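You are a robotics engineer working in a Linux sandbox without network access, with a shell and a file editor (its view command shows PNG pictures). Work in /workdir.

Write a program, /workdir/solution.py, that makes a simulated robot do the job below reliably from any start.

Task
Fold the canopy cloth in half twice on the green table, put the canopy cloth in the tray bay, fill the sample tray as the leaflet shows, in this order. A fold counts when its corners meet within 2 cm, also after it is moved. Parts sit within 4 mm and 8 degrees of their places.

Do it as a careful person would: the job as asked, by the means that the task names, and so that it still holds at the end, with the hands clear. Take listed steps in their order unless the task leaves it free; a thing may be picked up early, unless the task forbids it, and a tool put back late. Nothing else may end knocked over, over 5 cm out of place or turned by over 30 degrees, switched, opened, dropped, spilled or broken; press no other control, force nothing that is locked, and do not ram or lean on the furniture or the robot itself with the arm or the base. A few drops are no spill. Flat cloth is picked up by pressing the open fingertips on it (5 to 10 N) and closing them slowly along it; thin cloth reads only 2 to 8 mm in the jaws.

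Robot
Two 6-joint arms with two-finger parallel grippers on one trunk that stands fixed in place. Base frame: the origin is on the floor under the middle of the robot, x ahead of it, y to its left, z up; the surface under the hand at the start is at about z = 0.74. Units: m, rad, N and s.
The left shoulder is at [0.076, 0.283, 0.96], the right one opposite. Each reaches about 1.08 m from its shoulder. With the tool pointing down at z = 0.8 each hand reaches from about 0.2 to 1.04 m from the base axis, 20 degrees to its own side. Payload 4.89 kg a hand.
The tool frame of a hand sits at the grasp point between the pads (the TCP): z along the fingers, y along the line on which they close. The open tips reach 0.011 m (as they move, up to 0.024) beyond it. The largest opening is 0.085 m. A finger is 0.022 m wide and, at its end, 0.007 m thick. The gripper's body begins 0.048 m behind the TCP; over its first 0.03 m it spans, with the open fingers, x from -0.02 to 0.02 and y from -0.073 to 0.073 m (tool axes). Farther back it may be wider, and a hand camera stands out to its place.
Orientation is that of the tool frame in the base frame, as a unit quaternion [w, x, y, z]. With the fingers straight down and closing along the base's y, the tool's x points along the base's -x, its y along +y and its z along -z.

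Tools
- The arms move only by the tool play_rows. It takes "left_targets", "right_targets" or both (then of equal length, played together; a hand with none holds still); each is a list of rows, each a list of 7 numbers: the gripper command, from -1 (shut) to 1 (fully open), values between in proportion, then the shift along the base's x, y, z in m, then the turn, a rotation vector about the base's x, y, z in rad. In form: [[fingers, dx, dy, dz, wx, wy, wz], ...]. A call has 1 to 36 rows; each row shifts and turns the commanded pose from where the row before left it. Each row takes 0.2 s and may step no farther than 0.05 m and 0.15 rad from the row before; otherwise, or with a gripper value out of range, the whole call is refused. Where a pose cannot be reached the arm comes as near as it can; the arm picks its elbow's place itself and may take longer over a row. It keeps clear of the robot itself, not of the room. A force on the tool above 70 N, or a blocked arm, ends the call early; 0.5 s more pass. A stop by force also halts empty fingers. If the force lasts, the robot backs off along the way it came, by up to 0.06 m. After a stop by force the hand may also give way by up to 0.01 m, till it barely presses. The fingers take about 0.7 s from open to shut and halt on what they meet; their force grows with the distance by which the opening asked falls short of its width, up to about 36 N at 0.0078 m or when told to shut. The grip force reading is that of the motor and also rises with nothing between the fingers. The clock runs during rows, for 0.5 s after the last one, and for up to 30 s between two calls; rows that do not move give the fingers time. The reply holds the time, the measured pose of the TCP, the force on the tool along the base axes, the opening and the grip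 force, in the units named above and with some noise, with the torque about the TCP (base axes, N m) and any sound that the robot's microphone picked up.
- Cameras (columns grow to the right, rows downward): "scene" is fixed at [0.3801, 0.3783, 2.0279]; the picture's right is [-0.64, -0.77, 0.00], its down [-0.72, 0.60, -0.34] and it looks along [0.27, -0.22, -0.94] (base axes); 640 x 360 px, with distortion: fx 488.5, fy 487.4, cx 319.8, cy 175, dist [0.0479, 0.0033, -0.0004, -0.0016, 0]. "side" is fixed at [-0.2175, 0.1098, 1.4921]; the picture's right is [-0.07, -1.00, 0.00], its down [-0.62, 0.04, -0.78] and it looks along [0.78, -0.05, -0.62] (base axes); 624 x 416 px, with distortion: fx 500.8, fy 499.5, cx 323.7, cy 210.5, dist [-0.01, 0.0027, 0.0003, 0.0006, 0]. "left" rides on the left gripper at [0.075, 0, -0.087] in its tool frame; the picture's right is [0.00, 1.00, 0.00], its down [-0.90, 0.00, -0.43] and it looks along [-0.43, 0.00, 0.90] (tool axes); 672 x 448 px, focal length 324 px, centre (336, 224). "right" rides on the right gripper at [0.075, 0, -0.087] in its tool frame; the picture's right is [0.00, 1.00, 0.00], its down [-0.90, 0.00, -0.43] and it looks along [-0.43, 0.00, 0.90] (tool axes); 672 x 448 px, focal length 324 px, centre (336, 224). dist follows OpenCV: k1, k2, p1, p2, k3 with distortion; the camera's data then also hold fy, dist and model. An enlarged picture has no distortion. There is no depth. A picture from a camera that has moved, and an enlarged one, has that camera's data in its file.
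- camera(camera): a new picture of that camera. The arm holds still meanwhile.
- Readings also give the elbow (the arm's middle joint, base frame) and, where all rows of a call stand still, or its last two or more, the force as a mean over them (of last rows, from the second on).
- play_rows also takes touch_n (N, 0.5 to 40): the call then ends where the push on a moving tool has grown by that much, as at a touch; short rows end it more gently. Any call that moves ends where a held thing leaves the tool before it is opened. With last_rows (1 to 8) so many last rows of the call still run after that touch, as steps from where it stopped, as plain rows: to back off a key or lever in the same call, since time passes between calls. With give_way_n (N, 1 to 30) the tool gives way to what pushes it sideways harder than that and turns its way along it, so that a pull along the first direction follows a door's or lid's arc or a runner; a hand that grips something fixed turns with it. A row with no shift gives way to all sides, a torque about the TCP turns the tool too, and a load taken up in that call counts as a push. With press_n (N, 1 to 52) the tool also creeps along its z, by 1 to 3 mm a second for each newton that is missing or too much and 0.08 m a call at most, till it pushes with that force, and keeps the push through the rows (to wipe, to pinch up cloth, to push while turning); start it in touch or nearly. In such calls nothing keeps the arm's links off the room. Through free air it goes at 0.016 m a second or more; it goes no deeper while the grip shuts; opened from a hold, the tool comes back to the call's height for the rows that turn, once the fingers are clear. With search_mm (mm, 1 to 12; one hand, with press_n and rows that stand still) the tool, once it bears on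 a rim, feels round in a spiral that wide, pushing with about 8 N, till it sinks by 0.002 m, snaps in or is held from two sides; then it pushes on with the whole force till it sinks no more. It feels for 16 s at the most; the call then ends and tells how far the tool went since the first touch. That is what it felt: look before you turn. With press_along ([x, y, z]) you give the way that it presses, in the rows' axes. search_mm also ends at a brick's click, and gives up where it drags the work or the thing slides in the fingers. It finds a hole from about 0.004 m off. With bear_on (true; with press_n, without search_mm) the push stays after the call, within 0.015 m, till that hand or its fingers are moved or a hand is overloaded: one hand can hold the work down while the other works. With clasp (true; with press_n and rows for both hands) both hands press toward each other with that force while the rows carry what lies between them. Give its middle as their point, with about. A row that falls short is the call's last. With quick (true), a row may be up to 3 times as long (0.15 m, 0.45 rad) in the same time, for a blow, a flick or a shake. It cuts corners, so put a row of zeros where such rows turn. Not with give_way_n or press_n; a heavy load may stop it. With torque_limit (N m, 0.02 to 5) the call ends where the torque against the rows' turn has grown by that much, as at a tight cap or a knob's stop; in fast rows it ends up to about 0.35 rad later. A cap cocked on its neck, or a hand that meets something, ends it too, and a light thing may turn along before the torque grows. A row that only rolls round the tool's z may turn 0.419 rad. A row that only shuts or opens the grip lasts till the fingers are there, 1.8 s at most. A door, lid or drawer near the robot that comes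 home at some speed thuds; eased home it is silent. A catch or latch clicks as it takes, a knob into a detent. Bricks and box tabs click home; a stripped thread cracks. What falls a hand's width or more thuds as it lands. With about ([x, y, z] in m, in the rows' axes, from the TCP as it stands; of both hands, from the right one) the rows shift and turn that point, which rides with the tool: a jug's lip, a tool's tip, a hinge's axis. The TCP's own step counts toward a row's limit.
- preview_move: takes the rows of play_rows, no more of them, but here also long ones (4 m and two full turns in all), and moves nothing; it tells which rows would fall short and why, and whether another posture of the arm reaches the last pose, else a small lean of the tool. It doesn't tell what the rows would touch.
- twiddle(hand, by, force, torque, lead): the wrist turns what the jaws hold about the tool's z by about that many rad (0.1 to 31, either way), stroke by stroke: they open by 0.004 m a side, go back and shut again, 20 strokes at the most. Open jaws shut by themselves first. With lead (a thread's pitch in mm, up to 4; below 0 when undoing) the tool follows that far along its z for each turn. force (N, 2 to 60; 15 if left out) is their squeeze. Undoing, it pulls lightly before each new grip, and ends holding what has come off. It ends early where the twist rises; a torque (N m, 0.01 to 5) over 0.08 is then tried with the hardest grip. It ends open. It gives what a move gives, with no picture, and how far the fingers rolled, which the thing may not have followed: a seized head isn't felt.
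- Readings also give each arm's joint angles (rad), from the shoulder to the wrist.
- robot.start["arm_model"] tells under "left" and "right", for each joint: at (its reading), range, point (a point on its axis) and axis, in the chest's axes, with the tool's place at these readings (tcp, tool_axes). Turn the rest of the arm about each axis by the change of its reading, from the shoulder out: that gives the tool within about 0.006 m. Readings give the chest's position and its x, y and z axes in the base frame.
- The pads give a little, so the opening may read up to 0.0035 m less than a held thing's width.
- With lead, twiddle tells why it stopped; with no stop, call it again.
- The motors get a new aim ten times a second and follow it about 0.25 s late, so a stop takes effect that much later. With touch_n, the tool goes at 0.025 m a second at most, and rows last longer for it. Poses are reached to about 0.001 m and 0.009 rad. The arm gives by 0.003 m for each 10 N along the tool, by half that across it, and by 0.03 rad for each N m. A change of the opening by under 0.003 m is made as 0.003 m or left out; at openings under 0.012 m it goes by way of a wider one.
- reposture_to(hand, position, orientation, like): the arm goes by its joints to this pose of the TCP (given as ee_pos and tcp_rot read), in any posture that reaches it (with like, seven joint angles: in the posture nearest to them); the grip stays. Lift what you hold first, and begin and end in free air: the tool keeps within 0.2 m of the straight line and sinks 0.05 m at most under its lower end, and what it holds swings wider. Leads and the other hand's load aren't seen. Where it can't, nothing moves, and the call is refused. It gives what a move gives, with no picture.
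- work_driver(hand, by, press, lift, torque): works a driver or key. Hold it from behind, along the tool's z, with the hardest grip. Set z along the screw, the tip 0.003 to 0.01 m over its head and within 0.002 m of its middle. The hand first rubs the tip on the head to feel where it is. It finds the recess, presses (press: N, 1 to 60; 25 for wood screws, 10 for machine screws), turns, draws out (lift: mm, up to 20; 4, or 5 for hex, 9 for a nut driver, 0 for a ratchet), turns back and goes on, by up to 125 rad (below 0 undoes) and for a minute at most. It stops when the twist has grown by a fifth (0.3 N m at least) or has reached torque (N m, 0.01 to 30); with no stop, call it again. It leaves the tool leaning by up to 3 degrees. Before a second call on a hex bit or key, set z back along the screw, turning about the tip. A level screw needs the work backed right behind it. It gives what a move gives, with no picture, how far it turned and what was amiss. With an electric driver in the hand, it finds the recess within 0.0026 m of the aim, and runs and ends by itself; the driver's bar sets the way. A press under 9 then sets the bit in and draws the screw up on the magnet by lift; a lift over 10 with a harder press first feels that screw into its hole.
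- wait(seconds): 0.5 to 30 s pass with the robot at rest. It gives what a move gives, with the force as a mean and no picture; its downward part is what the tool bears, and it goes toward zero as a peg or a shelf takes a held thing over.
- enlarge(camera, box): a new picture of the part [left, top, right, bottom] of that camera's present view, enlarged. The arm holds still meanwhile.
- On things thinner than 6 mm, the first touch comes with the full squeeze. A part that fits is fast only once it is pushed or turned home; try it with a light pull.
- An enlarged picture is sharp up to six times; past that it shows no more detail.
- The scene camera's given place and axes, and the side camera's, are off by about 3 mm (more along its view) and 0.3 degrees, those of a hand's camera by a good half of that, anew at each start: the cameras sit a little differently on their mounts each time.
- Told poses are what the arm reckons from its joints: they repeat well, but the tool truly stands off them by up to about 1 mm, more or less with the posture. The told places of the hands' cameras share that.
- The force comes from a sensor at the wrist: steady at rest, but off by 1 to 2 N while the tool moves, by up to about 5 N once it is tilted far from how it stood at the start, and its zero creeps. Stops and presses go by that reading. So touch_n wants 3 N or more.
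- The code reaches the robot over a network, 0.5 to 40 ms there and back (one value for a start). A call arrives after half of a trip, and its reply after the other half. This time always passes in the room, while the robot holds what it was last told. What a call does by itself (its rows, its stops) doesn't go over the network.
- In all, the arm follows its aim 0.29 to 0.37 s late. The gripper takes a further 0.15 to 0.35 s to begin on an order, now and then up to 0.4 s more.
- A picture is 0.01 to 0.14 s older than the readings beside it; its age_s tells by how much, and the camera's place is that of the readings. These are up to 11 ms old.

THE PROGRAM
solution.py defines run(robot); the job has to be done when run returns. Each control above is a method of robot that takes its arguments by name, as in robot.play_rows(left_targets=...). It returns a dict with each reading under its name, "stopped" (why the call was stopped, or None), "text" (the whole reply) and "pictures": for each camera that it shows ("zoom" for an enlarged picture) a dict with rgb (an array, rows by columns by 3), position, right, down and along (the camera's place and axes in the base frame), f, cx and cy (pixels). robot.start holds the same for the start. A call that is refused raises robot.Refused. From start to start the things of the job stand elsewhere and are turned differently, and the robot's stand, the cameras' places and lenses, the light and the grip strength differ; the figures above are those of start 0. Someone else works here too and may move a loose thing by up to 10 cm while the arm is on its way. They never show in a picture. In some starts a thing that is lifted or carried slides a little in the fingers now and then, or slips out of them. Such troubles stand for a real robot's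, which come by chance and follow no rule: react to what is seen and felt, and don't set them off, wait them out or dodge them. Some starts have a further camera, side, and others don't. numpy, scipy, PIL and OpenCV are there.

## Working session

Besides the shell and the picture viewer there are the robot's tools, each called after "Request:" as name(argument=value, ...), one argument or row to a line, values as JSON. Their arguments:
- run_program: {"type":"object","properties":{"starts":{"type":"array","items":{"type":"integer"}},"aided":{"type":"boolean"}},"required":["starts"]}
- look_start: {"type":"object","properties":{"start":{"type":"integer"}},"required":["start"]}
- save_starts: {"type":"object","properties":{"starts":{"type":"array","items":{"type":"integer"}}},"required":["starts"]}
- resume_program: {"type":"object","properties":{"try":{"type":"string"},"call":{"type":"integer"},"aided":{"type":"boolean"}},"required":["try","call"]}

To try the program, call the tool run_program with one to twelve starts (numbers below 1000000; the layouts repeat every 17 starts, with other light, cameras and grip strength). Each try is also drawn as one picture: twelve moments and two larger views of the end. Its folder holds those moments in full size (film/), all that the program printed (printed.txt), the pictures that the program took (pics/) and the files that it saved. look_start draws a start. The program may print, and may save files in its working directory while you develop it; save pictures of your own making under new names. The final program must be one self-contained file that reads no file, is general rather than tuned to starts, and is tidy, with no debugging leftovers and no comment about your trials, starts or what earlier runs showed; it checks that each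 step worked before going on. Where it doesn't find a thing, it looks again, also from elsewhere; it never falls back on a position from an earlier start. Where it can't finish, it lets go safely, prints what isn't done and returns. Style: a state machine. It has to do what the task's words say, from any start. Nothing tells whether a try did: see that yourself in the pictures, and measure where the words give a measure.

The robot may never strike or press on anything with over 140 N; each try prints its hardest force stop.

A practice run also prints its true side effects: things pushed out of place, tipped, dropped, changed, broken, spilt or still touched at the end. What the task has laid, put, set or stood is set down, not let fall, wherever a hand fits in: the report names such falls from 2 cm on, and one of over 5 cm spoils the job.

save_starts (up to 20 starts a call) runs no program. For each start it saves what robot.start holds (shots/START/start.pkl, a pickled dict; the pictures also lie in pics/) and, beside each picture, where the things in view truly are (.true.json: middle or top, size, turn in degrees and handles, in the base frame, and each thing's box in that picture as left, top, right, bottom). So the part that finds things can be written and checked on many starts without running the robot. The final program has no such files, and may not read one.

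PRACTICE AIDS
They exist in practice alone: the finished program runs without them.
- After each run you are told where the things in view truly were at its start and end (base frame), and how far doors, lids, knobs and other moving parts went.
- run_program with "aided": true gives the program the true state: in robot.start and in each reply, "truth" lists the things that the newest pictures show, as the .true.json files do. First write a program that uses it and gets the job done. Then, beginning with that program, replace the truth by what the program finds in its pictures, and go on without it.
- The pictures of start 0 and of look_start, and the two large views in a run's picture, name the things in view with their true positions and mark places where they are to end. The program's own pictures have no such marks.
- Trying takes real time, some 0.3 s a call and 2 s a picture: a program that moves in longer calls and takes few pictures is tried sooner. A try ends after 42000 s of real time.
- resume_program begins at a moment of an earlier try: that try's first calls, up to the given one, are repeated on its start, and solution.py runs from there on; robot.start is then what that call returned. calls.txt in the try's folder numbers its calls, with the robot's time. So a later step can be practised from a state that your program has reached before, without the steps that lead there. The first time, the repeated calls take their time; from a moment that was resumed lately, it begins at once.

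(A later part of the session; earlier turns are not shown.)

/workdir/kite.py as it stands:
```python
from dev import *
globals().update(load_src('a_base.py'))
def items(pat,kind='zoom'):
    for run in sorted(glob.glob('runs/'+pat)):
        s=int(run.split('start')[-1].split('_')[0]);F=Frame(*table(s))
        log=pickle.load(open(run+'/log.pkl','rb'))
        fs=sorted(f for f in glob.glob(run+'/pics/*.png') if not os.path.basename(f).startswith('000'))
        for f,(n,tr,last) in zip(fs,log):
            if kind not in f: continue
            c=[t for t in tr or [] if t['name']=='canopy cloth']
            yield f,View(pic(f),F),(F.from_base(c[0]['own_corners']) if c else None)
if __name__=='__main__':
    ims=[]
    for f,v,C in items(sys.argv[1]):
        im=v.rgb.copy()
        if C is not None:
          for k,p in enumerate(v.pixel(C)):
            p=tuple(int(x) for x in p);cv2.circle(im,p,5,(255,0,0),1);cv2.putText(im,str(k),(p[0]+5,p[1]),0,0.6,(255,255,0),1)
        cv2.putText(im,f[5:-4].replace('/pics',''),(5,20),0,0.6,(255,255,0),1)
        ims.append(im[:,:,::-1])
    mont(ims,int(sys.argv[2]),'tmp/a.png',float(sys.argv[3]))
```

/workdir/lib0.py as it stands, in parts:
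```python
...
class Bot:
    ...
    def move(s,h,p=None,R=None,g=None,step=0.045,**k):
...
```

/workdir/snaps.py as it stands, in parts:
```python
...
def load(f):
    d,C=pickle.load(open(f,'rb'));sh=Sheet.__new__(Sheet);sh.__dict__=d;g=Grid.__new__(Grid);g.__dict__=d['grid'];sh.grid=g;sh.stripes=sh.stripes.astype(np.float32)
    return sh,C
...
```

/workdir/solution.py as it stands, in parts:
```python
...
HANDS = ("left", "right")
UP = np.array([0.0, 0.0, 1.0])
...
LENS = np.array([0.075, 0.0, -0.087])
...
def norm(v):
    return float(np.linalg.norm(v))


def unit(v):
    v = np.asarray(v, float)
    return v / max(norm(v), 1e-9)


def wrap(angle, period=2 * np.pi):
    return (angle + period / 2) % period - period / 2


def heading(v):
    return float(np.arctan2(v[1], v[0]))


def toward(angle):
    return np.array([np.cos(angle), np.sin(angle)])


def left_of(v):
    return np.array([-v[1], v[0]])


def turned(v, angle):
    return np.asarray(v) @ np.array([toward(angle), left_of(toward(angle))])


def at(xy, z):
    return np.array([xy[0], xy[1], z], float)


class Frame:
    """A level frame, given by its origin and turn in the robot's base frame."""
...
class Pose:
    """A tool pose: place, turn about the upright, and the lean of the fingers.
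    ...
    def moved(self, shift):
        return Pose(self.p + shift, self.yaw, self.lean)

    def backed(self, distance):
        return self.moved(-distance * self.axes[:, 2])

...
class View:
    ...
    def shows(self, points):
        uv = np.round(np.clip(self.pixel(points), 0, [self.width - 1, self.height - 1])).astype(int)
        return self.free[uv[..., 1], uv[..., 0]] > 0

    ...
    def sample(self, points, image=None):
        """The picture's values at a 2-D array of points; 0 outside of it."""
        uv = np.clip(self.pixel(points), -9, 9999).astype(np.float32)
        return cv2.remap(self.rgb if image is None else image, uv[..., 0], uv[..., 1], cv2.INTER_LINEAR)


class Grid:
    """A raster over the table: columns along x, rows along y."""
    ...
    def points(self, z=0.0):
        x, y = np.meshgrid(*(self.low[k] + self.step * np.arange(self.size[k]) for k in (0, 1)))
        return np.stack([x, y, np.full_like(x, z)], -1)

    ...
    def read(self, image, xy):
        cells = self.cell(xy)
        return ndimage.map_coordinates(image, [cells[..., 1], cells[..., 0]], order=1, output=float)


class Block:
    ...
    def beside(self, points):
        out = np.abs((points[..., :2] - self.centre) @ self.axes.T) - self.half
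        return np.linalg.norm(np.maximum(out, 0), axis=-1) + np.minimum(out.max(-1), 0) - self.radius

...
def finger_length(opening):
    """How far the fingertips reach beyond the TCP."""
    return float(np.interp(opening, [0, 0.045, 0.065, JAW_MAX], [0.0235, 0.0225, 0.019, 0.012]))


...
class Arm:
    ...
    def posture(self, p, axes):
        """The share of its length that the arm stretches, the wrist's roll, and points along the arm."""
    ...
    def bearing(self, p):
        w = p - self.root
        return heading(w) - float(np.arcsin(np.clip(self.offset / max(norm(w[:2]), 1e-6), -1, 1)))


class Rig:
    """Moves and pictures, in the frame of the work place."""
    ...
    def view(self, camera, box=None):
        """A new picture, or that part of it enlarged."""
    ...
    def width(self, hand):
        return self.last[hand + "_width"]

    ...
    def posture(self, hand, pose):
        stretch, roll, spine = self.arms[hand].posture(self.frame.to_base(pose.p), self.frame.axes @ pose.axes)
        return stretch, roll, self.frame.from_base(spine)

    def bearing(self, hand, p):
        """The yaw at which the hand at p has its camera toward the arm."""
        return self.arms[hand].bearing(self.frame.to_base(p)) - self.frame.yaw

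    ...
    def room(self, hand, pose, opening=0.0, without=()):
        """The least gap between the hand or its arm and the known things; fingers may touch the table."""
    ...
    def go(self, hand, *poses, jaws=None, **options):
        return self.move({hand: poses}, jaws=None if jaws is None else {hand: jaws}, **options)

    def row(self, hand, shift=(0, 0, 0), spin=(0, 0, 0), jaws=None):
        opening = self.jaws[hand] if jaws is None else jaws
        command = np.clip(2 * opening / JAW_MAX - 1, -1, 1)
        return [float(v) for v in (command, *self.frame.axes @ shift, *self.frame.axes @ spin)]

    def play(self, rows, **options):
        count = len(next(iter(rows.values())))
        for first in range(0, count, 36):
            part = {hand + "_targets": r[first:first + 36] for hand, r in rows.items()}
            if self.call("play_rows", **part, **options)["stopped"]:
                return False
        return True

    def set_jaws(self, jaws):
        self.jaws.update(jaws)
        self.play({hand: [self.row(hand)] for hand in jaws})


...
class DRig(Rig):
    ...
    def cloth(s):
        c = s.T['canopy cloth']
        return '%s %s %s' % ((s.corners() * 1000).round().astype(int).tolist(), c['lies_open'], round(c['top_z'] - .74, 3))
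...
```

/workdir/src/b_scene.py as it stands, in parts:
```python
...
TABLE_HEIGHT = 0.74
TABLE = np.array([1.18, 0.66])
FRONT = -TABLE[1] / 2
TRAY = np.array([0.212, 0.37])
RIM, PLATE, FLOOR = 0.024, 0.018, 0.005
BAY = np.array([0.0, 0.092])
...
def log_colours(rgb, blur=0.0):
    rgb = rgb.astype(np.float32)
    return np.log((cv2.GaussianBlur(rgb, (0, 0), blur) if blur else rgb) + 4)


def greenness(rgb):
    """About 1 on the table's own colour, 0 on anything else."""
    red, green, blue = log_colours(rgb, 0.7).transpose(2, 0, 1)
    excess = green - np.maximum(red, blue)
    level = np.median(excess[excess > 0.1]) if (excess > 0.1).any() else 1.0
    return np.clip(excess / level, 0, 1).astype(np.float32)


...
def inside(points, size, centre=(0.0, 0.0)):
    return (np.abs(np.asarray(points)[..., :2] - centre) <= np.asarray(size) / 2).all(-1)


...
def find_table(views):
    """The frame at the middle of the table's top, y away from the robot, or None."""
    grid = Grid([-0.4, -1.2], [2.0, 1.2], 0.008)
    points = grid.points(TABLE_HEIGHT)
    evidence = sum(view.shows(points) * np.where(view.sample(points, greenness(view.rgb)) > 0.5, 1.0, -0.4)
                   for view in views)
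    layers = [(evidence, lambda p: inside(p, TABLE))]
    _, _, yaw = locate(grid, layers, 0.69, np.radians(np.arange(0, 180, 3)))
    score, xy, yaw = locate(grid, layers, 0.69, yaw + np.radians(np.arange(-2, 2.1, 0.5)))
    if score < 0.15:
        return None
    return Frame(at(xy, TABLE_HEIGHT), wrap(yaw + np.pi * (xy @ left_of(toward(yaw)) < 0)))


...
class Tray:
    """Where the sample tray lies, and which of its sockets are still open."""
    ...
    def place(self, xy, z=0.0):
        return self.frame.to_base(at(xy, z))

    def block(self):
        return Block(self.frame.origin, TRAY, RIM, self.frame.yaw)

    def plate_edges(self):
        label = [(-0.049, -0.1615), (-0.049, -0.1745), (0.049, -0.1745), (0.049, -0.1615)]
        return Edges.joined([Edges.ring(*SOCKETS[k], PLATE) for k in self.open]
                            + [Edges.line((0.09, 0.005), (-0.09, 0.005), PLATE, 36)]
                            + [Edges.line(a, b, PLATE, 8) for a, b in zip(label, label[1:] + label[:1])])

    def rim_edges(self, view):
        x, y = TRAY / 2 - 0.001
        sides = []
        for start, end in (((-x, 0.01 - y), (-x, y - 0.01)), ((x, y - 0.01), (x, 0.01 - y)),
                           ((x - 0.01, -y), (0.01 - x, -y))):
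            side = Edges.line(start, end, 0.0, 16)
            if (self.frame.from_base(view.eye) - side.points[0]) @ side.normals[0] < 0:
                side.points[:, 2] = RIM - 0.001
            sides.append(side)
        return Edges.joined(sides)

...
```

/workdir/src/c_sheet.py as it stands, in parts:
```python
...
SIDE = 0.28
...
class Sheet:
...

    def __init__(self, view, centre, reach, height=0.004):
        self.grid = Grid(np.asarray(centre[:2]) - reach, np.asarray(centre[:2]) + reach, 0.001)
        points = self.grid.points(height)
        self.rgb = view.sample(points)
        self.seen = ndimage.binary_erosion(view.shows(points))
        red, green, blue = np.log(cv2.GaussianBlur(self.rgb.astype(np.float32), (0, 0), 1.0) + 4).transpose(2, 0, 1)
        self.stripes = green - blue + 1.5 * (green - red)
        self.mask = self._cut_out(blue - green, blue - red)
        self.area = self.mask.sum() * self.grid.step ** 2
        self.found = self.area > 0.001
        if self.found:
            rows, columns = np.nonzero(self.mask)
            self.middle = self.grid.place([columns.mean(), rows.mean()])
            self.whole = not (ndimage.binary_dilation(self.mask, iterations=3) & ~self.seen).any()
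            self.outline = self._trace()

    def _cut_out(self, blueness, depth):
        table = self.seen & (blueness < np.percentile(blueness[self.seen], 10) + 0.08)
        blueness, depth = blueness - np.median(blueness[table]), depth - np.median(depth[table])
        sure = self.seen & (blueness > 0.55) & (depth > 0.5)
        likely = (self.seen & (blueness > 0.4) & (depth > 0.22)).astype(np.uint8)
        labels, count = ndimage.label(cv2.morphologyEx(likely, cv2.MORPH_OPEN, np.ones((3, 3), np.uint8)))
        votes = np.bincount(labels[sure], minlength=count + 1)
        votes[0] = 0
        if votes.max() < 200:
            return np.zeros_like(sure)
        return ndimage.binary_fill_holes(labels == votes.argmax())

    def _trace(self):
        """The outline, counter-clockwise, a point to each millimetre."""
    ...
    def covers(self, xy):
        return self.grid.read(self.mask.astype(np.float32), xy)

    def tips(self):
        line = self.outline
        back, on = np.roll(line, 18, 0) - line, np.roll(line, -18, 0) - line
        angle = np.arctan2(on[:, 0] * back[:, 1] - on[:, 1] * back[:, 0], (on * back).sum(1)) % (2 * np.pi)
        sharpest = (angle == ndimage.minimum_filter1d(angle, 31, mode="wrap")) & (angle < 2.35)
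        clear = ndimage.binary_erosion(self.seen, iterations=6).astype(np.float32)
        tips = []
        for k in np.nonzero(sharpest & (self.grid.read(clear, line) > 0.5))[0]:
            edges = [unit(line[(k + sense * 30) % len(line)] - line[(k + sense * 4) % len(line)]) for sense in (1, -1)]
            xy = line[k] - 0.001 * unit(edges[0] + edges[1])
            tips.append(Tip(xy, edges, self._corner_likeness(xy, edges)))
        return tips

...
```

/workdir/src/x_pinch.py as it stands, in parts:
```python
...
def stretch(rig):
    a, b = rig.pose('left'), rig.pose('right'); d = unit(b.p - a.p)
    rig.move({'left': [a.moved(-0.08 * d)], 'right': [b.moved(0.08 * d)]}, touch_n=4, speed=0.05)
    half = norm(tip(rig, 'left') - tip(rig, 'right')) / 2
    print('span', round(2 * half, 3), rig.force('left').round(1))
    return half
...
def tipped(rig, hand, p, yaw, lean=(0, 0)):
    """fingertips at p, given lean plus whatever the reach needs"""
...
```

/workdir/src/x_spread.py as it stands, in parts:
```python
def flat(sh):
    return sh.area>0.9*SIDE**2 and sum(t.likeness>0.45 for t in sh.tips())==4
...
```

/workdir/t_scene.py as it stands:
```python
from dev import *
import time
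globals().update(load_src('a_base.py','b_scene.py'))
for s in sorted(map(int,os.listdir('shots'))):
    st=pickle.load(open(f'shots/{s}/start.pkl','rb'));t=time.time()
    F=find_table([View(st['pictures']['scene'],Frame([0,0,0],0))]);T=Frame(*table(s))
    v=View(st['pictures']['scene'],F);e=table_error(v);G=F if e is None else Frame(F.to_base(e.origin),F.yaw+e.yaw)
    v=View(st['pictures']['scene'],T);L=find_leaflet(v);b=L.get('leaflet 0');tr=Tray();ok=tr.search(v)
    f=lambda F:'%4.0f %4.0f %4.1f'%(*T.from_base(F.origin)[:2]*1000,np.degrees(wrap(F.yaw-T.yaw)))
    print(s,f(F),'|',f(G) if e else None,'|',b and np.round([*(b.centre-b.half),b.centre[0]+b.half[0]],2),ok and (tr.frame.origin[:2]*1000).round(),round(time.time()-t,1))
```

```bash
cd /workdir
python3 - <<'E'
s=open('src/b_scene.py').read()
s=s.replace('[1.18, 0.66]','[1.2, 0.68]')
s=s.replace('[(-0.049, -0.1615), (-0.049, -0.1745), (0.049, -0.1745), (0.049, -0.1615)]','[(-0.0483, -0.165), (-0.0483, -0.1768), (0.0483, -0.1768), (0.0483, -0.165)]')
s=s.replace('(0.09, 0.005), (-0.09, 0.005)','(0.09, 0.0034), (-0.09, 0.0034)').replace('x, y = TRAY / 2 - 0.001','x, y = TRAY / 2')
s=s.replace('layers, 0.69,','layers, 0.7,')
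open('src/b_scene.py','w').write(s)
s=open('src/c_sheet.py').read()
s=s.replace('''    def __init__(self, view, centre, reach, height=0.004):''','''    def __init__(self, view, centre, reach, tray, height=0.003):''')
s=s.replace('''        self.seen = ndimage.binary_erosion(view.shows(points))
''','''        self.seen = ndimage.binary_erosion(view.shows(points)) & inside(points, TABLE + [0.0, 0.2])
        self.on_green = (points[..., 1] > FRONT + 0.003) & (tray.block().beside(points) > 0.008)
''')
s=s.replace('''        red, green, blue = np.log(cv2.GaussianBlur(self.rgb.astype(np.float32), (0, 0), 1.0) + 4).transpose(2, 0, 1)''','''        red, green, blue = log_colours(self.rgb, 1.0).transpose(2, 0, 1)''')
s=s.replace('self.found = self.area > 0.001','self.found = self.area > 0.006')
s=s.replace('''        table = self.seen & (blueness''','''        if not self.seen.any():
            return self.seen
        table = self.seen & (blueness''')
s=s.replace('''        likely = (self.seen & (blueness > 0.4) & (depth > 0.22)).astype(np.uint8)''','''        likely = (sure | self.seen & self.on_green & (blueness > 0.4) & (depth > 0.22)).astype(np.uint8)''')
s=s.replace('''            self.outline = self._trace()
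''','''            self.outline = self._trace()
            self.depth = cv2.distanceTransform(self.mask.astype(np.uint8), cv2.DIST_L2, 5) * self.grid.step
''')
s=s.replace('''    def tips(self):
        line = self.outline
        back, on = np.roll(line, 18, 0) - line, np.roll(line, -18, 0) - line
        angle = np.arctan2(on[:, 0] * back[:, 1] - on[:, 1] * back[:, 0], (on * back).sum(1)) % (2 * np.pi)
''','''    def unmoved(self, view):
        """Whether another picture still shows the table around the outline, and not within it."""
        green = greenness(view.rgb)
        inward = (np.roll(self.outline, -5, 0) - np.roll(self.outline, 5, 0)) @ [[0, 100], [-100, 0]]
        within, around = (np.column_stack([self.outline + shift * inward, np.full(len(inward), 0.004)])[None]
                          for shift in (0.008, -0.008))
        colours = log_colours(view.sample(around))
        wrong = (view.sample(within, green) > 0.6) | (colours[..., 2] - colours[..., 0] > 0.7)
        seen = view.shows(within) & view.shows(around)
        return (wrong & seen).sum() <= 0.12 * seen.sum()

    def corners(self):
        """Where four straight lines along its sides meet, counter-clockwise from the near left."""
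        box = cv2.boxPoints(cv2.minAreaRect(self.outline.astype(np.float32))).astype(float)
        box = np.array(sorted(box, key=lambda corner: heading(corner - box.mean(0))))
        for _ in range(2):
            lines = []
            for a, b in zip(box, np.roll(box, -1, 0)):
                along, off = turned(self.outline - a, -heading(b - a)).T
                near = (np.abs(along / norm(b - a) - 0.5) < 0.42) & (off < 0.045)
                if near.sum() < 20:
                    return box
                lines.append(cv2.fitLine(self.outline[near].astype(np.float32), cv2.DIST_L1, 0, 1e-4, 1e-3).ravel())
            normals = np.array([left_of(line[:2]) for line in lines])
            offsets = np.array([normal @ line[2:] for normal, line in zip(normals, lines)])
            box = np.array([np.linalg.lstsq(normals[[k - 1, k]], offsets[[k - 1, k]], rcond=None)[0] for k in range(4)])
        return box

    def sides(self):
        """The lengths of its near, right, far and left sides."""
        corners = self.corners()
        return np.linalg.norm(np.roll(corners, -1, 0) - corners, axis=1)

    def flaws(self):
        """How far each corner falls short of that of the cloth laid flat."""
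        short = np.maximum(SIDE - self.sides(), 0)
        missing = np.linalg.norm(self.outline - self.corners()[:, None], axis=-1).min(1)
        return missing + 0.6 * np.maximum(short, np.roll(short, 1))

    def carried_to(self, other, turn):
        """The map of places on this sheet to those on the other, which is it after a slide and about this turn."""
        rows, columns = np.nonzero(self.mask[::6, ::6])
        spots = self.grid.place(6 * np.column_stack([columns, rows])) - self.middle
        turn = max(turn + np.radians(np.arange(-45, 46, 5)),
                   key=lambda t: other.covers(other.middle + turned(spots, t)).mean() - 0.03 * abs(t - turn))
        return lambda xy: other.middle + turned(xy - self.middle, turn)

    def _angles(self, span):
        back, on = (np.roll(self.outline, k, 0) - self.outline for k in (span, -span))
        return np.arctan2(on[:, 0] * back[:, 1] - on[:, 1] * back[:, 0], (on * back).sum(1)) % (2 * np.pi)

    def tips(self):
        line = self.outline
        angle = np.minimum(self._angles(18), self._angles(45) + 0.1)
''')
open('src/c_sheet.py','w').write(s)
E
cat > src/d_cloth.py <<'E'


# ---------------------------------------------------------------- handling the cloth

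PINCH = 0.036
DOWN = [0.0, 0.0, -1.0]
OUTWARD = {"left": -1.0, "right": 1.0}


class Grip:
    """A hand's pose on the cloth, which finger stays still (+1, -1 or 0 for neither) and its yaw for laying."""

    def __init__(self, pose, steady=0.0, lay_yaw=None):
        self.pose, self.steady, self.lay_yaw = pose, steady, lay_yaw


class ClothHands:
    """The ways in which the hands take, move and lay the cloth."""

    def __init__(self, rig, tray):
        self.rig, self.tray = rig, tray

    def right_edge(self):
        """How far toward the tray the cloth is laid."""
        return min(self.tray.place([-TRAY[0] / 2, y])[0] for y in (-TRAY[1] / 2, TRAY[1] / 2)) - 0.03

    def level(self, hand, xy, yaw, opening=PINCH, least=0.0, z=0.0):
        """The pose with both fingertips down at xy, leaning only about the line of the jaws, or None."""
        rig = self.rig
        way = toward(yaw) * np.sign(np.cos(yaw - rig.bearing(hand, at(xy, 0))))
        pose = rig.tipped(hand, at(xy, z + 0.004), yaw, least * way, way, opening, most=0.85 - least)
        if pose is None:
            return None
        lean = norm(pose.lean)
        pose = pose.moved(at(way * min(lean, 0.3) * 0.012, 0.009 * np.sin(lean) - 0.004))
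        return pose if rig.room(hand, pose, opening) > 0.002 else None

    def hover(self, hand, pose, height):
        """The pose over the given one, leaning more if the reach asks for it."""
        tip = pose.p + finger_length(0.0) * pose.axes[:, 2] + height * UP
        return self.rig.tipped(hand, tip, pose.yaw, pose.lean) or pose.backed(height)

    def touch_down(self, poses):
        """Lowers each hand from just over its pose till it touches."""
        for hand, pose in poses.items():
            self.rig.go(hand, pose.moved(-0.008 * UP), touch_n=4)

    def work_jaws(self, grips, start, end, force):
        """Shuts or opens the fingers slowly while they press on the cloth."""
        rig = self.rig
        openings = [start, *np.linspace(start, end, 7), end, end]
        for hand, grip in grips.items():
            steady = grip.steady * left_of(toward(rig.pose(hand).yaw))
            rig.play({hand: [rig.row(hand, at(steady * (before - after) / 2, 0), jaws=after)
                             for before, after in zip(openings, openings[1:])]}, press_n=force, press_along=DOWN)
            rig.jaws[hand] = end

    def approach(self, grips, opening=PINCH):
        self.rig.move({hand: [self.hover(hand, grip.pose, 0.14)] for hand, grip in grips.items()},
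                      jaws={hand: opening for hand in grips})

    def pinch(self, grips, force=7):
        """Pinches the cloth up from over it and lifts it a little; gives the grips that hold it."""
        rig = self.rig
        rig.move({hand: [grip.pose.moved(0.04 * UP), grip.pose.moved(0.014 * UP)] for hand, grip in grips.items()})
        self.touch_down({hand: grip.pose for hand, grip in grips.items()})
        self.work_jaws(grips, PINCH, 0.0, force)
        rig.move({hand: [rig.pose(hand).moved(0.02 * UP)] for hand in grips}, speed=0.1)
        return self.holding(grips)

    def holding(self, grips):
        return {hand: grip for hand, grip in grips.items() if self.rig.width(hand) > 0.0006}

    def unpinch(self, grips):
        """Sets the pinched cloth down and smooths the pinch out again."""
        for hand in grips:
            self.touch_down({hand: self.rig.pose(hand).moved(-self.rig.tip(hand)[2] * UP)})
        self.work_jaws(grips, 0.0, PINCH + 0.01, 4)

    def leave(self, hands):
        rig = self.rig
        if any(rig.jaws[hand] < 0.018 for hand in hands):
            rig.set_jaws({hand: max(rig.jaws[hand], PINCH) for hand in hands})
        rig.move({hand: [self.hover(hand, rig.pose(hand), height) for height in (0.03, 0.12)] for hand in hands})

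    def slide(self, hand, sheet, opening, track):
        """Presses the open fingertips on the cloth's middle and takes it along a track of (xy, turn), if it can."""
        rig = self.rig
        track = [(sheet.middle, 0.0)] + track
        yaws = rig.bearing(hand, at(track[-1][0], 0)) - track[-1][1] / 2 + np.radians(np.arange(-75, 76, 15))

        def footing(k):
            soles = sheet.middle + np.outer([-1, 1], left_of(toward(yaws[k]))) * (opening / 2 + 0.003)
            return min(sheet.grid.read(sheet.depth, soles).min(), 0.025) - 0.001 * abs(k - 5)

        for k in sorted(range(len(yaws)), key=footing, reverse=True):
            poses = [self.level(hand, xy, yaws[k] + turn, opening) for xy, turn in track]
            if all(poses):
                break
        else:
            return False
        rig.go(hand, self.hover(hand, poses[0], 0.1), poses[0].moved(0.03 * UP), jaws=opening)
        rig.go(hand, poses[0].moved(-0.008 * UP), touch_n=3)
        lift = (rig.pose(hand).p - poses[0].p)[2]
        rig.go(hand, *[pose.moved(lift * UP) for pose in poses[1:]], speed=0.07, turn=0.6, press_n=3, press_along=DOWN)
        rig.go(hand, self.hover(hand, rig.pose(hand), 0.1))
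        return True

    def smooth(self, corner, edges):
        """One fingertip holds the cloth down while the other strokes it out to its corner, if it can."""
        rig = self.rig
        first, last = 0.014, 0.066
        strokes = [(corner, -unit(edges[0] + edges[1]))] + [(corner + 0.009 * a, -b) for a, b in (edges, edges[::-1])]
        options = []
        for rank, (end, way) in zip((0.0, 0.5, 0.5), strokes):
            start = end - (last + 0.003) * way
            for hand in HANDS:
                for yaw in (heading(way) - np.pi / 2, heading(way) + np.pi / 2):
                    ends = [self.level(hand, start + way * opening / 2, yaw, opening) for opening in (first, last)]
                    if all(ends):
                        lean = max(norm(pose.lean) for pose in ends)
                        cost = rank + lean + 0.1 * abs(rig.posture(hand, ends[0])[1]) + 0.3 * (hand == "right")
                        options.append((cost, hand, self.level(hand, start + way * first / 2, yaw, first, lean) or ends[0], way))
        if not options:
            return False
        _, hand, pose, way = min(options, key=lambda option: option[0])
        pose = Pose(pose.p, pose.yaw, pose.lean + 0.02 * way)
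        rig.make_way(hand, self.hover(hand, pose, 0.1), first)
        rig.go(hand, pose.moved(0.03 * UP), pose.moved(0.012 * UP))
        self.touch_down({hand: pose})
        openings = [first, *np.linspace(first, last, 11), last, last]
        rig.play({hand: [rig.row(hand, at(way * (after - before) / 2, 0)
                                 + pose.axes[:, 2] * (finger_length(before) - finger_length(after)), jaws=after)
                         for before, after in zip(openings, openings[1:])]}, press_n=4, press_along=DOWN)
        rig.jaws[hand] = last
        rig.go(hand, self.hover(hand, rig.pose(hand), 0.1))
        return True


class Spreader(ClothHands):
    """Opens the cloth out: both hands take the two likeliest corners, draw it taut and lay it."""

    FAR_EDGE = -0.03

    def __init__(self, rig, tray):
        super().__init__(rig, tray)
        self.known = []
        self.taken = []
        self.laid = False
        self.slid = None
        self.slides = 0

    def advance(self, sheet):
        """One step toward a flat cloth; gives the place where the cloth then lies."""
        self._recall(sheet)
        pairs = self._pairs(sheet)
        for merit, a, b in pairs:
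            if merit < pairs[0][0] - (0.15, 0.5, 9.0)[min(self.slides, 2)]:
                break
            grips = self._grips(sheet, a, b)
            if grips:
                return self._take(grips, dict(zip(HANDS, (a, b))))
        if pairs and self.slides < 2 and self._arrange(sheet, *pairs[0][1:]):
            return self.rig.tip("left")[:2]
        for tip in sorted(sheet.tips(), key=lambda t: -self._worth(t) - 3 * norm(t.xy - sheet.middle)):
            grip = self._grip("left", sheet, tip, 0.0)
            if grip:
                return self._take({"left": grip}, {"left": tip})
        return None

    def _recall(self, sheet):
        """Brings what is known of the corners up to date: what trails behind a lay is nearly always one."""
        if self.slid:
            follow = self.slid[0].carried_to(sheet, self.slid[1])
            self.known = [(follow(xy), value) for xy, value in self.known]
            self.taken = [follow(xy) for xy in self.taken]
        if self.laid:
            free = [tip.xy for tip in sheet.tips() if all(norm(tip.xy - xy) > 0.09 for xy in self.taken)]
            if free:
                tail = max(free, key=lambda xy: min(norm(xy - held) for held in self.taken))
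                depth = self.FAR_EDGE - tail[1]
                self.known += [(xy, 0.85 if xy is tail else 0.3 + 0.45 * ((self.FAR_EDGE - xy[1]) / depth) ** 4)
                               for xy in free if xy is tail or xy[1] < self.FAR_EDGE - 0.6 * depth]
        self.slid, self.laid = None, False

    def _worth(self, tip):
        """How likely the tip is one of the cloth's own corners."""
        near = [(norm(xy - tip.xy), value) for xy, value in self.known if norm(xy - tip.xy) < 0.045]
        prior = min(near)[1] if near else np.interp(tip.angle, [0.9, 1.7, 2.3], [0.4, 0.15, 0.0])
        return float(max(prior, np.interp(tip.likeness, [0.4, 0.8], [0, 1]))) + 0.15 * tip.likeness

    def _pairs(self, sheet):
        """(merit, left tip, right tip), the best first."""
        found = []
        tips = sheet.tips()
        for a in tips:
            for b in tips:
                line = b.xy - a.xy
                if norm(line) < 0.13 or unit(left_of(line)) @ (sheet.middle - a.xy) > 0.015:
                    continue
                merit = self._worth(a) + self._worth(b) + 3 * min(norm(line), 0.26) - 0.06 * abs(heading(line))
                merit -= 0.7 * (norm(line) > 0.305)
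                if self.taken and all(min(norm(tip.xy - xy) for xy in self.taken) < 0.05 for tip in (a, b)):
                    merit -= 0.1 if sheet.area > 0.8 * SIDE ** 2 else 0.9
                found.append((merit, a, b))
        return sorted(found, key=lambda pair: -pair[0])

    def _lay_spot(self, hand, yaw):
        across = abs(np.cos(yaw)) > 0.5
        x = self.right_edge() - (0.013 if across else 0.045) - (0.22 if hand == "left" else 0.0)
        return np.array([x, self.FAR_EDGE - (0.032 if across else 0.012)])

    def _lay_yaws(self, hand):
        poses = [self.level(hand, self._lay_spot(hand, yaw), yaw) for yaw in np.arange(4) * np.pi / 2]
        least = min((norm(pose.lean) for pose in poses if pose), default=0.0)
        return [pose.yaw for pose in poses if pose and norm(pose.lean) < least + 0.15]

    def _grip(self, hand, sheet, tip, slant):
        """The pinch nearest to the tip that has both fingertips on the cloth, or None."""
        spots = Grid(tip.xy - 0.06, tip.xy + 0.06, 0.002).points()[..., :2].reshape(-1, 2)
        turn = slant + wrap(heading(tip.inward) - heading([-OUTWARD[hand], -1.0]) - slant)
        options = []
        for lay_yaw in self._lay_yaws(hand):
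            for skew in np.radians([0, -15, 15, -30, 30, -45, 45]):
                yaw = lay_yaw + turn + skew
                soles = turned([(u, side * (PINCH / 2 + v)) for u in (-0.006, 0.006) for v in (0.0015, 0.0055)
                                for side in (-1, 1)], yaw)
                good = spots[sheet.grid.read(sheet.depth, spots[:, None] + soles).min(1) >= 0.0035]
                roll = wrap(lay_yaw - self.rig.bearing(hand, at(self._lay_spot(hand, lay_yaw), 0))) + turn + skew
                if len(good) and abs(roll) < Rig.ROLL:
                    xy = good[np.linalg.norm(good - tip.xy, axis=1).argmin()]
                    cost = norm(xy - tip.xy) + 0.02 * abs(skew) * tip.likeness + 0.002 * abs(roll)
                    options.append((cost, xy, yaw, lay_yaw))
        for _, xy, yaw, lay_yaw in sorted(options, key=lambda option: option[0]):
            pose = self.level(hand, xy, yaw)
            if pose and xy[1] > FRONT + 0.02:
                return Grip(pose, np.sign((xy - tip.xy) @ left_of(toward(yaw))), lay_yaw)
        return None

    def _grips(self, sheet, a, b):
        slant = heading(b.xy - a.xy)
        if abs(slant) > 1.1:
            return None
        grips = {hand: self._grip(hand, sheet, tip, slant) for hand, tip in zip(HANDS, (a, b))}
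        return grips if all(grips.values()) else None

    def _arrange(self, sheet, a, b):
        """Slides the cloth so that these tips lie where the hands can take them."""
        outline, edge = sheet.outline[::5] - sheet.middle, self.right_edge()

        def excess(turn):
            return turned(outline, turn)[:, 0].max() - turned(b.xy - sheet.middle, turn)[0]

        square = -heading(b.xy - a.xy)
        turn = min(square - np.radians([0, 15, 30]), key=lambda t: excess(t) + 0.03 * abs(t - square))
        ends = turned([a.xy - sheet.middle, b.xy - sheet.middle], turn)
        goal = np.array([edge - min(max(excess(turn) - 0.02, 0), 0.02) - ends[1, 0],
                         min(self.FAR_EDGE - ends[:, 1].max(), -0.1)])
        track = []
        for share in np.linspace(0, 1, 9)[1:]:
            xy = sheet.middle + min(2 * share, 1) * (goal - sheet.middle)
            if share < 1:
                xy -= np.maximum(xy + turned(outline, share * turn).max(0) - [edge + 0.02, 0.07], 0)
            track.append((xy, share * (turn + np.clip(0.3 * turn, -0.4, 0.4) * sheet.area / SIDE ** 2)))
        if not self.slide("left", sheet, 0.075, track):
            return False
        self.slid, self.slides = (sheet, turn), self.slides + 1
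        return True

    def _take(self, grips, tips):
        """Lifts the cloth by these tips, draws it taut and lays it out behind them."""
        rig = self.rig
        values = {hand: min(self._worth(tip), 1.0) for hand, tip in tips.items()}
        self.approach(grips)
        held = self.pinch(grips)
        span = max(norm(rig.tip("left") - rig.tip("right")) - 0.01, 0.13)
        rig.move({hand: [self.hover(hand, rig.pose(hand), 0.14)] for hand in grips})

        def along(way, **options):
            def pose(hand, dy, z):
                x, y = self._lay_spot("right", grips.get("right", grips["left"]).lay_yaw)[0], self._lay_spot(hand, grips[hand].lay_yaw)[1]
                if hand == "left":
                    x -= span if "right" in grips and len(held) > 1 else 0.17 + 0.3 * -dy
                return rig.tipped(hand, [x, y + dy, z], grips[hand].lay_yaw) or rig.pose(hand)
            if held and not rig.move({hand: [pose(hand, *point) for point in way] for hand in grips}, **options):
                rig.move({hand: [pose(hand, *way[-1])] for hand in grips}, **options)
            return self.holding(held)

        held = along([(-0.12, 0.32), (-0.22, 0.32)])
        if len(held) > 1:
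            rig.go("left", rig.pose("left").moved([span - 0.38, 0, 0]), touch_n=4)
            span, held = rig.tip("right")[0] - rig.tip("left")[0] - 0.001, self.holding(held)
        short = float(np.interp(span, [0.26, 0.32], [0.0, 0.06])) if len(held) > 1 else 0.0
        if len(held) > 1 and min(values.values()) > 0.5 and span < 0.275:
            way = [(-0.34, 0.31), (-0.335, 0.13), (-0.28, 0.06), (-0.15, 0.04)]
        else:
            way = [(-0.26, 0.29 - short), (-0.21, 0.22 - short), (-0.06 - short, 0.06)]
        held = along(way + [(0.006 - short, 0.03), (-short, 0.018)], speed=0.14)
        self.unpinch(held)
        self.slides, self.laid = 0, bool(held)
        spots = {hand: rig.tip(hand)[:2] + [0.018 * OUTWARD[hand], 0.012] for hand in held}
        self.known = [(xy, 0.9 * values[hand]) for hand, xy in spots.items()]
        self.taken = list(spots.values()) or [tip.xy for tip in tips.values()]
        self.leave(grips)
        return np.array([self.right_edge() - 0.14, -0.16])


class Folder(ClothHands):
    """Folds the cloth by lifting it at its middle line and laying it down on one side, and stows it."""

    LAY = [(-0.08, 0.17, 0.2), (-0.1, 0.135, 0.3), (-0.22, 0.03, 0.7), (-0.27, 0.008, 0.8)]
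    OVERHANG = 0.028

    def _fold(self, sheet, grips, places, force, least):
        """Lifts the cloth and lays it along -y, each hand at its (x, yaw); False if it was not lifted."""
        rig = self.rig
        paths = {hand: [rig.tipped(hand, [x, y, z], yaw, (0.0, lean)) for y, z, lean in self.LAY + [(-0.3, 0.04, 0.8)]]
                 for hand, (x, yaw) in places.items()}
        if not all(all(path) for path in paths.values()):
            return False
        self.approach(grips)
        if not sheet.unmoved(rig.view("left")):
            return False
        self.pinch(grips, force)
        if any(rig.width(hand) < least for hand in grips):
            self.unpinch(grips)
            self.leave(grips)
            return False
        rig.move({hand: [self.hover(hand, rig.pose(hand), 0.155), path[0]] for hand, path in paths.items()}, speed=0.12)
        rig.move({hand: path[1:-1] for hand, path in paths.items()}, speed=0.09)
        rig.set_jaws({hand: 0.025 for hand in grips})
        rig.move({hand: [path[-1], self.hover(hand, path[-1], 0.1)] for hand, path in paths.items()}, speed=0.12)
        return True

    def first_grips(self, sheet):
        """Pinches just inside the middles of the left and right edges, or None."""
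        corners = sheet.corners()
        middles = {"left": (corners[3] + corners[0]) / 2, "right": (corners[1] + corners[2]) / 2}
        line = unit(middles["right"] - middles["left"])
        grips = {}
        for hand, xy in middles.items():
            options = [(self.level(hand, xy - 0.016 * OUTWARD[hand] * line, heading(line) + yaw), yaw) for yaw in (0.0, np.pi)]
            options = [Grip(pose, 0.0, yaw) for pose, yaw in options if pose]
            if not options or abs(heading(line)) > 0.5:
                return None
            grips[hand] = min(options, key=lambda grip: abs(self.rig.posture(hand, grip.pose)[1]))
        return grips

    def fold_once(self, sheet):
        grips = self.first_grips(sheet)
        right = self.right_edge() - 0.016
        xs = {"left": right - sheet.sides()[[0, 2]].mean() + 0.035, "right": right}
        return self._fold(sheet, grips, {hand: (xs[hand], grips[hand].lay_yaw) for hand in HANDS}, 7, 0.0006)

    def fold_again(self, sheet, force):
        corners = sheet.corners()
        along = unit(corners[1] + corners[2] - corners[0] - corners[3])
        spot = corners.mean(0) + 0.008 * left_of(along)
        x = self.right_edge() - 0.13
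        lay_yaw = min((0.0, np.pi), key=lambda yaw: abs(wrap(yaw - self.rig.bearing("left", at([x, -0.2], 0)))))
        pose = self.level("left", spot, heading(along) + np.pi / 2)
        return bool(pose) and self._fold(sheet, {"left": Grip(pose)}, {"left": (x, lay_yaw)}, force, 0.003)

    def carrier(self):
        """The hand that reaches the bay with the least stretch."""
        return min(HANDS, key=lambda hand: self.rig.posture(hand, Pose(self.tray.place(BAY, 0.1), 0.0, (0.0, 0.5)))[0])

    def overhang(self, sheet):
        """How far the packet's near edge stands out over the table's front."""
        return FRONT - sheet.corners()[:2, 1].mean()

    def to_edge(self, sheet, half_turn):
        """Slides the packet till it stands out over the table's front, square to it."""
        corners = sheet.corners()
        slant = heading(corners[1] + corners[2] - corners[0] - corners[3])
        turn = np.pi * half_turn - slant
        goal = np.array([self.right_edge() - 0.1, FRONT - self.OVERHANG + sheet.sides()[[1, 3]].mean() / 2])
        aside = np.array([goal[0] - 0.01, min(sheet.middle[1], -0.2)]) if half_turn else sheet.middle
        track = [(sheet.middle + share * (aside - sheet.middle), share * turn) for share in np.linspace(0, 1, 7)[1:]]
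        return self.slide("left", sheet, 0.07, track + [(goal + sheet.middle - corners.mean(0), turn)])

    def stow(self, sheet):
        """Takes the packet by the edge that stands out and lays it in the bay; False if it was not lifted."""
        rig, hand = self.rig, self.carrier()
        x, grasp = sheet.corners()[:2, 0].mean(), self.overhang(sheet) - 0.004
        yaw = min((0.0, np.pi), key=lambda t: abs(rig.posture(hand, Pose([x, FRONT, 0], t + np.pi / 2, (0, 1.35)))[1]))

        def pose(tip, lean, turn=0.0):
            return rig.tipped(hand, tip, -np.pi / 2 + turn, lean * toward(np.pi / 2 + turn))

        near = BAY[1] - sheet.sides()[[1, 3]].mean() / 2 + grasp
        for last in np.arange(1.0, 0.45, -0.05):
            way = [(0.105, 0.19, 0.5), (0.1, 0.15 - grasp, 0.5), (0.035, 0.055, (0.5 + last) / 2), (0.0, 0.02, last),
                   (-0.025, 0.04, last), (-0.035, 0.12, 0.3)]
            lay = [pose(self.tray.place([BAY[0], near + dy], z), lean, self.tray.frame.yaw) for dy, z, lean in way]
            if all(p and rig.room(hand, p, 0.018, without=["tray"]) > 0.008 for p in lay):
                break
        rig.make_way(hand, pose([x, FRONT - 0.05, 0.14], 0.8), 0.045)
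        if not sheet.unmoved(rig.view(hand)):
            return False
        rig.go(hand, pose([x, FRONT - 0.09, 0.06], 1.1), pose([x, FRONT - 0.06, 0.004], 1.35))
        rig.go(hand, pose([x, FRONT - 0.004, 0.004], 1.35), speed=0.05)
        rig.play({hand: [rig.row(hand, jaws=opening) for opening in (0.03, 0.015, 0.0, 0.0)]})
        rig.jaws[hand] = 0.0
        if rig.width(hand) < 0.002:
            rig.go(hand, pose([x, FRONT - 0.07, 0.004], 1.35), pose([x, FRONT - 0.06, 0.14], 0.8), jaws=0.045)
            return False
        if rig.go(hand, pose([x, FRONT + 0.01, 0.05], 1.1), pose([x, FRONT + 0.08, 0.19], 0.5), lay[0], speed=0.12):
            rig.go(hand, *lay[1:4], speed=0.06)
            rig.set_jaws({hand: 0.018})
            rig.go(hand, *lay[4:], speed=0.12)
        else:
            self.leave([hand])
        return True

    def pat(self, spot):
        """Presses the packet in the bay flat at one place."""
        rig, hand = self.rig, self.carrier()
        pose = rig.tipped(hand, at(spot, FLOOR + 0.004), self.tray.frame.yaw + np.pi / 2)
        rig.go(hand, self.hover(hand, pose, 0.06), pose.moved(0.02 * UP), jaws=0.0)
        rig.go(hand, pose.moved(-0.004 * UP), touch_n=5)
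        rig.go(hand, self.hover(hand, pose, 0.06))
E
python3 - <<'E'
s=open('/workdir/src/d_cloth.py').read()
s=s.replace('''        yaw = min((0.0, np.pi), key=lambda t: abs(rig.posture(hand, Pose([x, FRONT, 0], t + np.pi / 2, (0, 1.35)))[1]))
''','')
open('/workdir/src/d_cloth.py','w').write(s)
E
git -C /workdir status >/dev/null 2>&1 || true; grep -n "def tipped" -A8 src/x_pinch.py lib0.py | head -20; grep -n "class Pose" -A12 runs/014_start13/solution.py 2>/dev/null | head -24; python3 - <<'E'
from kite import *
import json
for f in sorted(glob.glob('runs/014_start13/pics/*.json'))[-3:]:
    print(f,np.round(Frame(*table(13)).axes.T@np.array(json.load(open(f))['right']),2))
log=pickle.load(open('runs/014_start13/log.pkl','rb'))
class R: start=pickle.load(open('shots/13/start.pkl','rb'))
rig=Rig(R);rig.frame=Frame(*table(13))
for n,tr,last in log:
    rig.last=last;p=rig.pose('right');print(n,p.p,round(p.yaw,2),p.lean,'cam',p.axes@LENS)
E
```

```text
src/x_pinch.py:66:def tipped(rig, hand, p, yaw, lean=(0, 0)):
src/x_pinch.py-67-    """fingertips at p, given lean plus whatever the reach needs"""
src/x_pinch.py-68-    way = toward(rig.bearing(hand, np.array(p)))
src/x_pinch.py-69-    for more in np.arange(0, 1.2, 0.04):
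src/x_pinch.py-70-        pose = Pose(p, yaw, np.array(lean) + more * way)
src/x_pinch.py-71-        pose = pose.placed(np.array(p) - 0.022 * pose.rot.apply(UP))
src/x_pinch.py-72-        if rig.reaches(hand, pose): return pose
src/x_pinch.py-73-    print('unreachable', hand, p, yaw, lean, rig.posture(hand, pose)); return pose
58:class Pose:
59-    """A tool pose: place, turn about the upright, and the lean of the fingers.
60-
61-    With no lean the hand's camera sits opposite to toward(yaw) and the jaws
62-    close across it. The lean is a level vector: where the fingers point, in rad.
63-    """
64-
65-    def __init__(self, p, yaw, lean=(0.0, 0.0)):
66-        self.p = np.array(p, float)
67-        self.yaw = float(yaw)
68-        self.lean = np.array(lean, float)
69-
70-    @property
runs/014_start13/pics/129_side.json [0.45 0.9  0.  ]
runs/014_start13/pics/131_right.json [ 0.   -0.62 -0.79]
runs/014_start13/pics/136_right.json [-0.98 -0.19  0.01]
1 [ 0.45  -0.349  0.301] 1.47 [ 0.002 -0.002] cam [-0.008 -0.074  0.087]
7 [-0.019 -0.292  0.097] 0.0 [ 0.    -0.003] cam [-0.075  0.     0.087]
10 [-0.006 -0.358  0.009] 3.14 [-0.     1.348] cam [ 0.075 -0.085  0.019]
13 [-0.006 -0.265  0.202] 3.14 [0.007 0.506] cam [ 0.074 -0.043  0.076]
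15 [0.24  0.019 0.199] -3.14 [-0.008  0.504] cam [ 0.076 -0.042  0.076]
17 [ 0.239 -0.091  0.04 ] -3.14 [0.001 0.906] cam [ 0.075 -0.068  0.054]
21 [ 0.237 -0.089  0.18 ] 1.76 [-0.004 -0.002] cam [ 0.015 -0.073  0.087]
```

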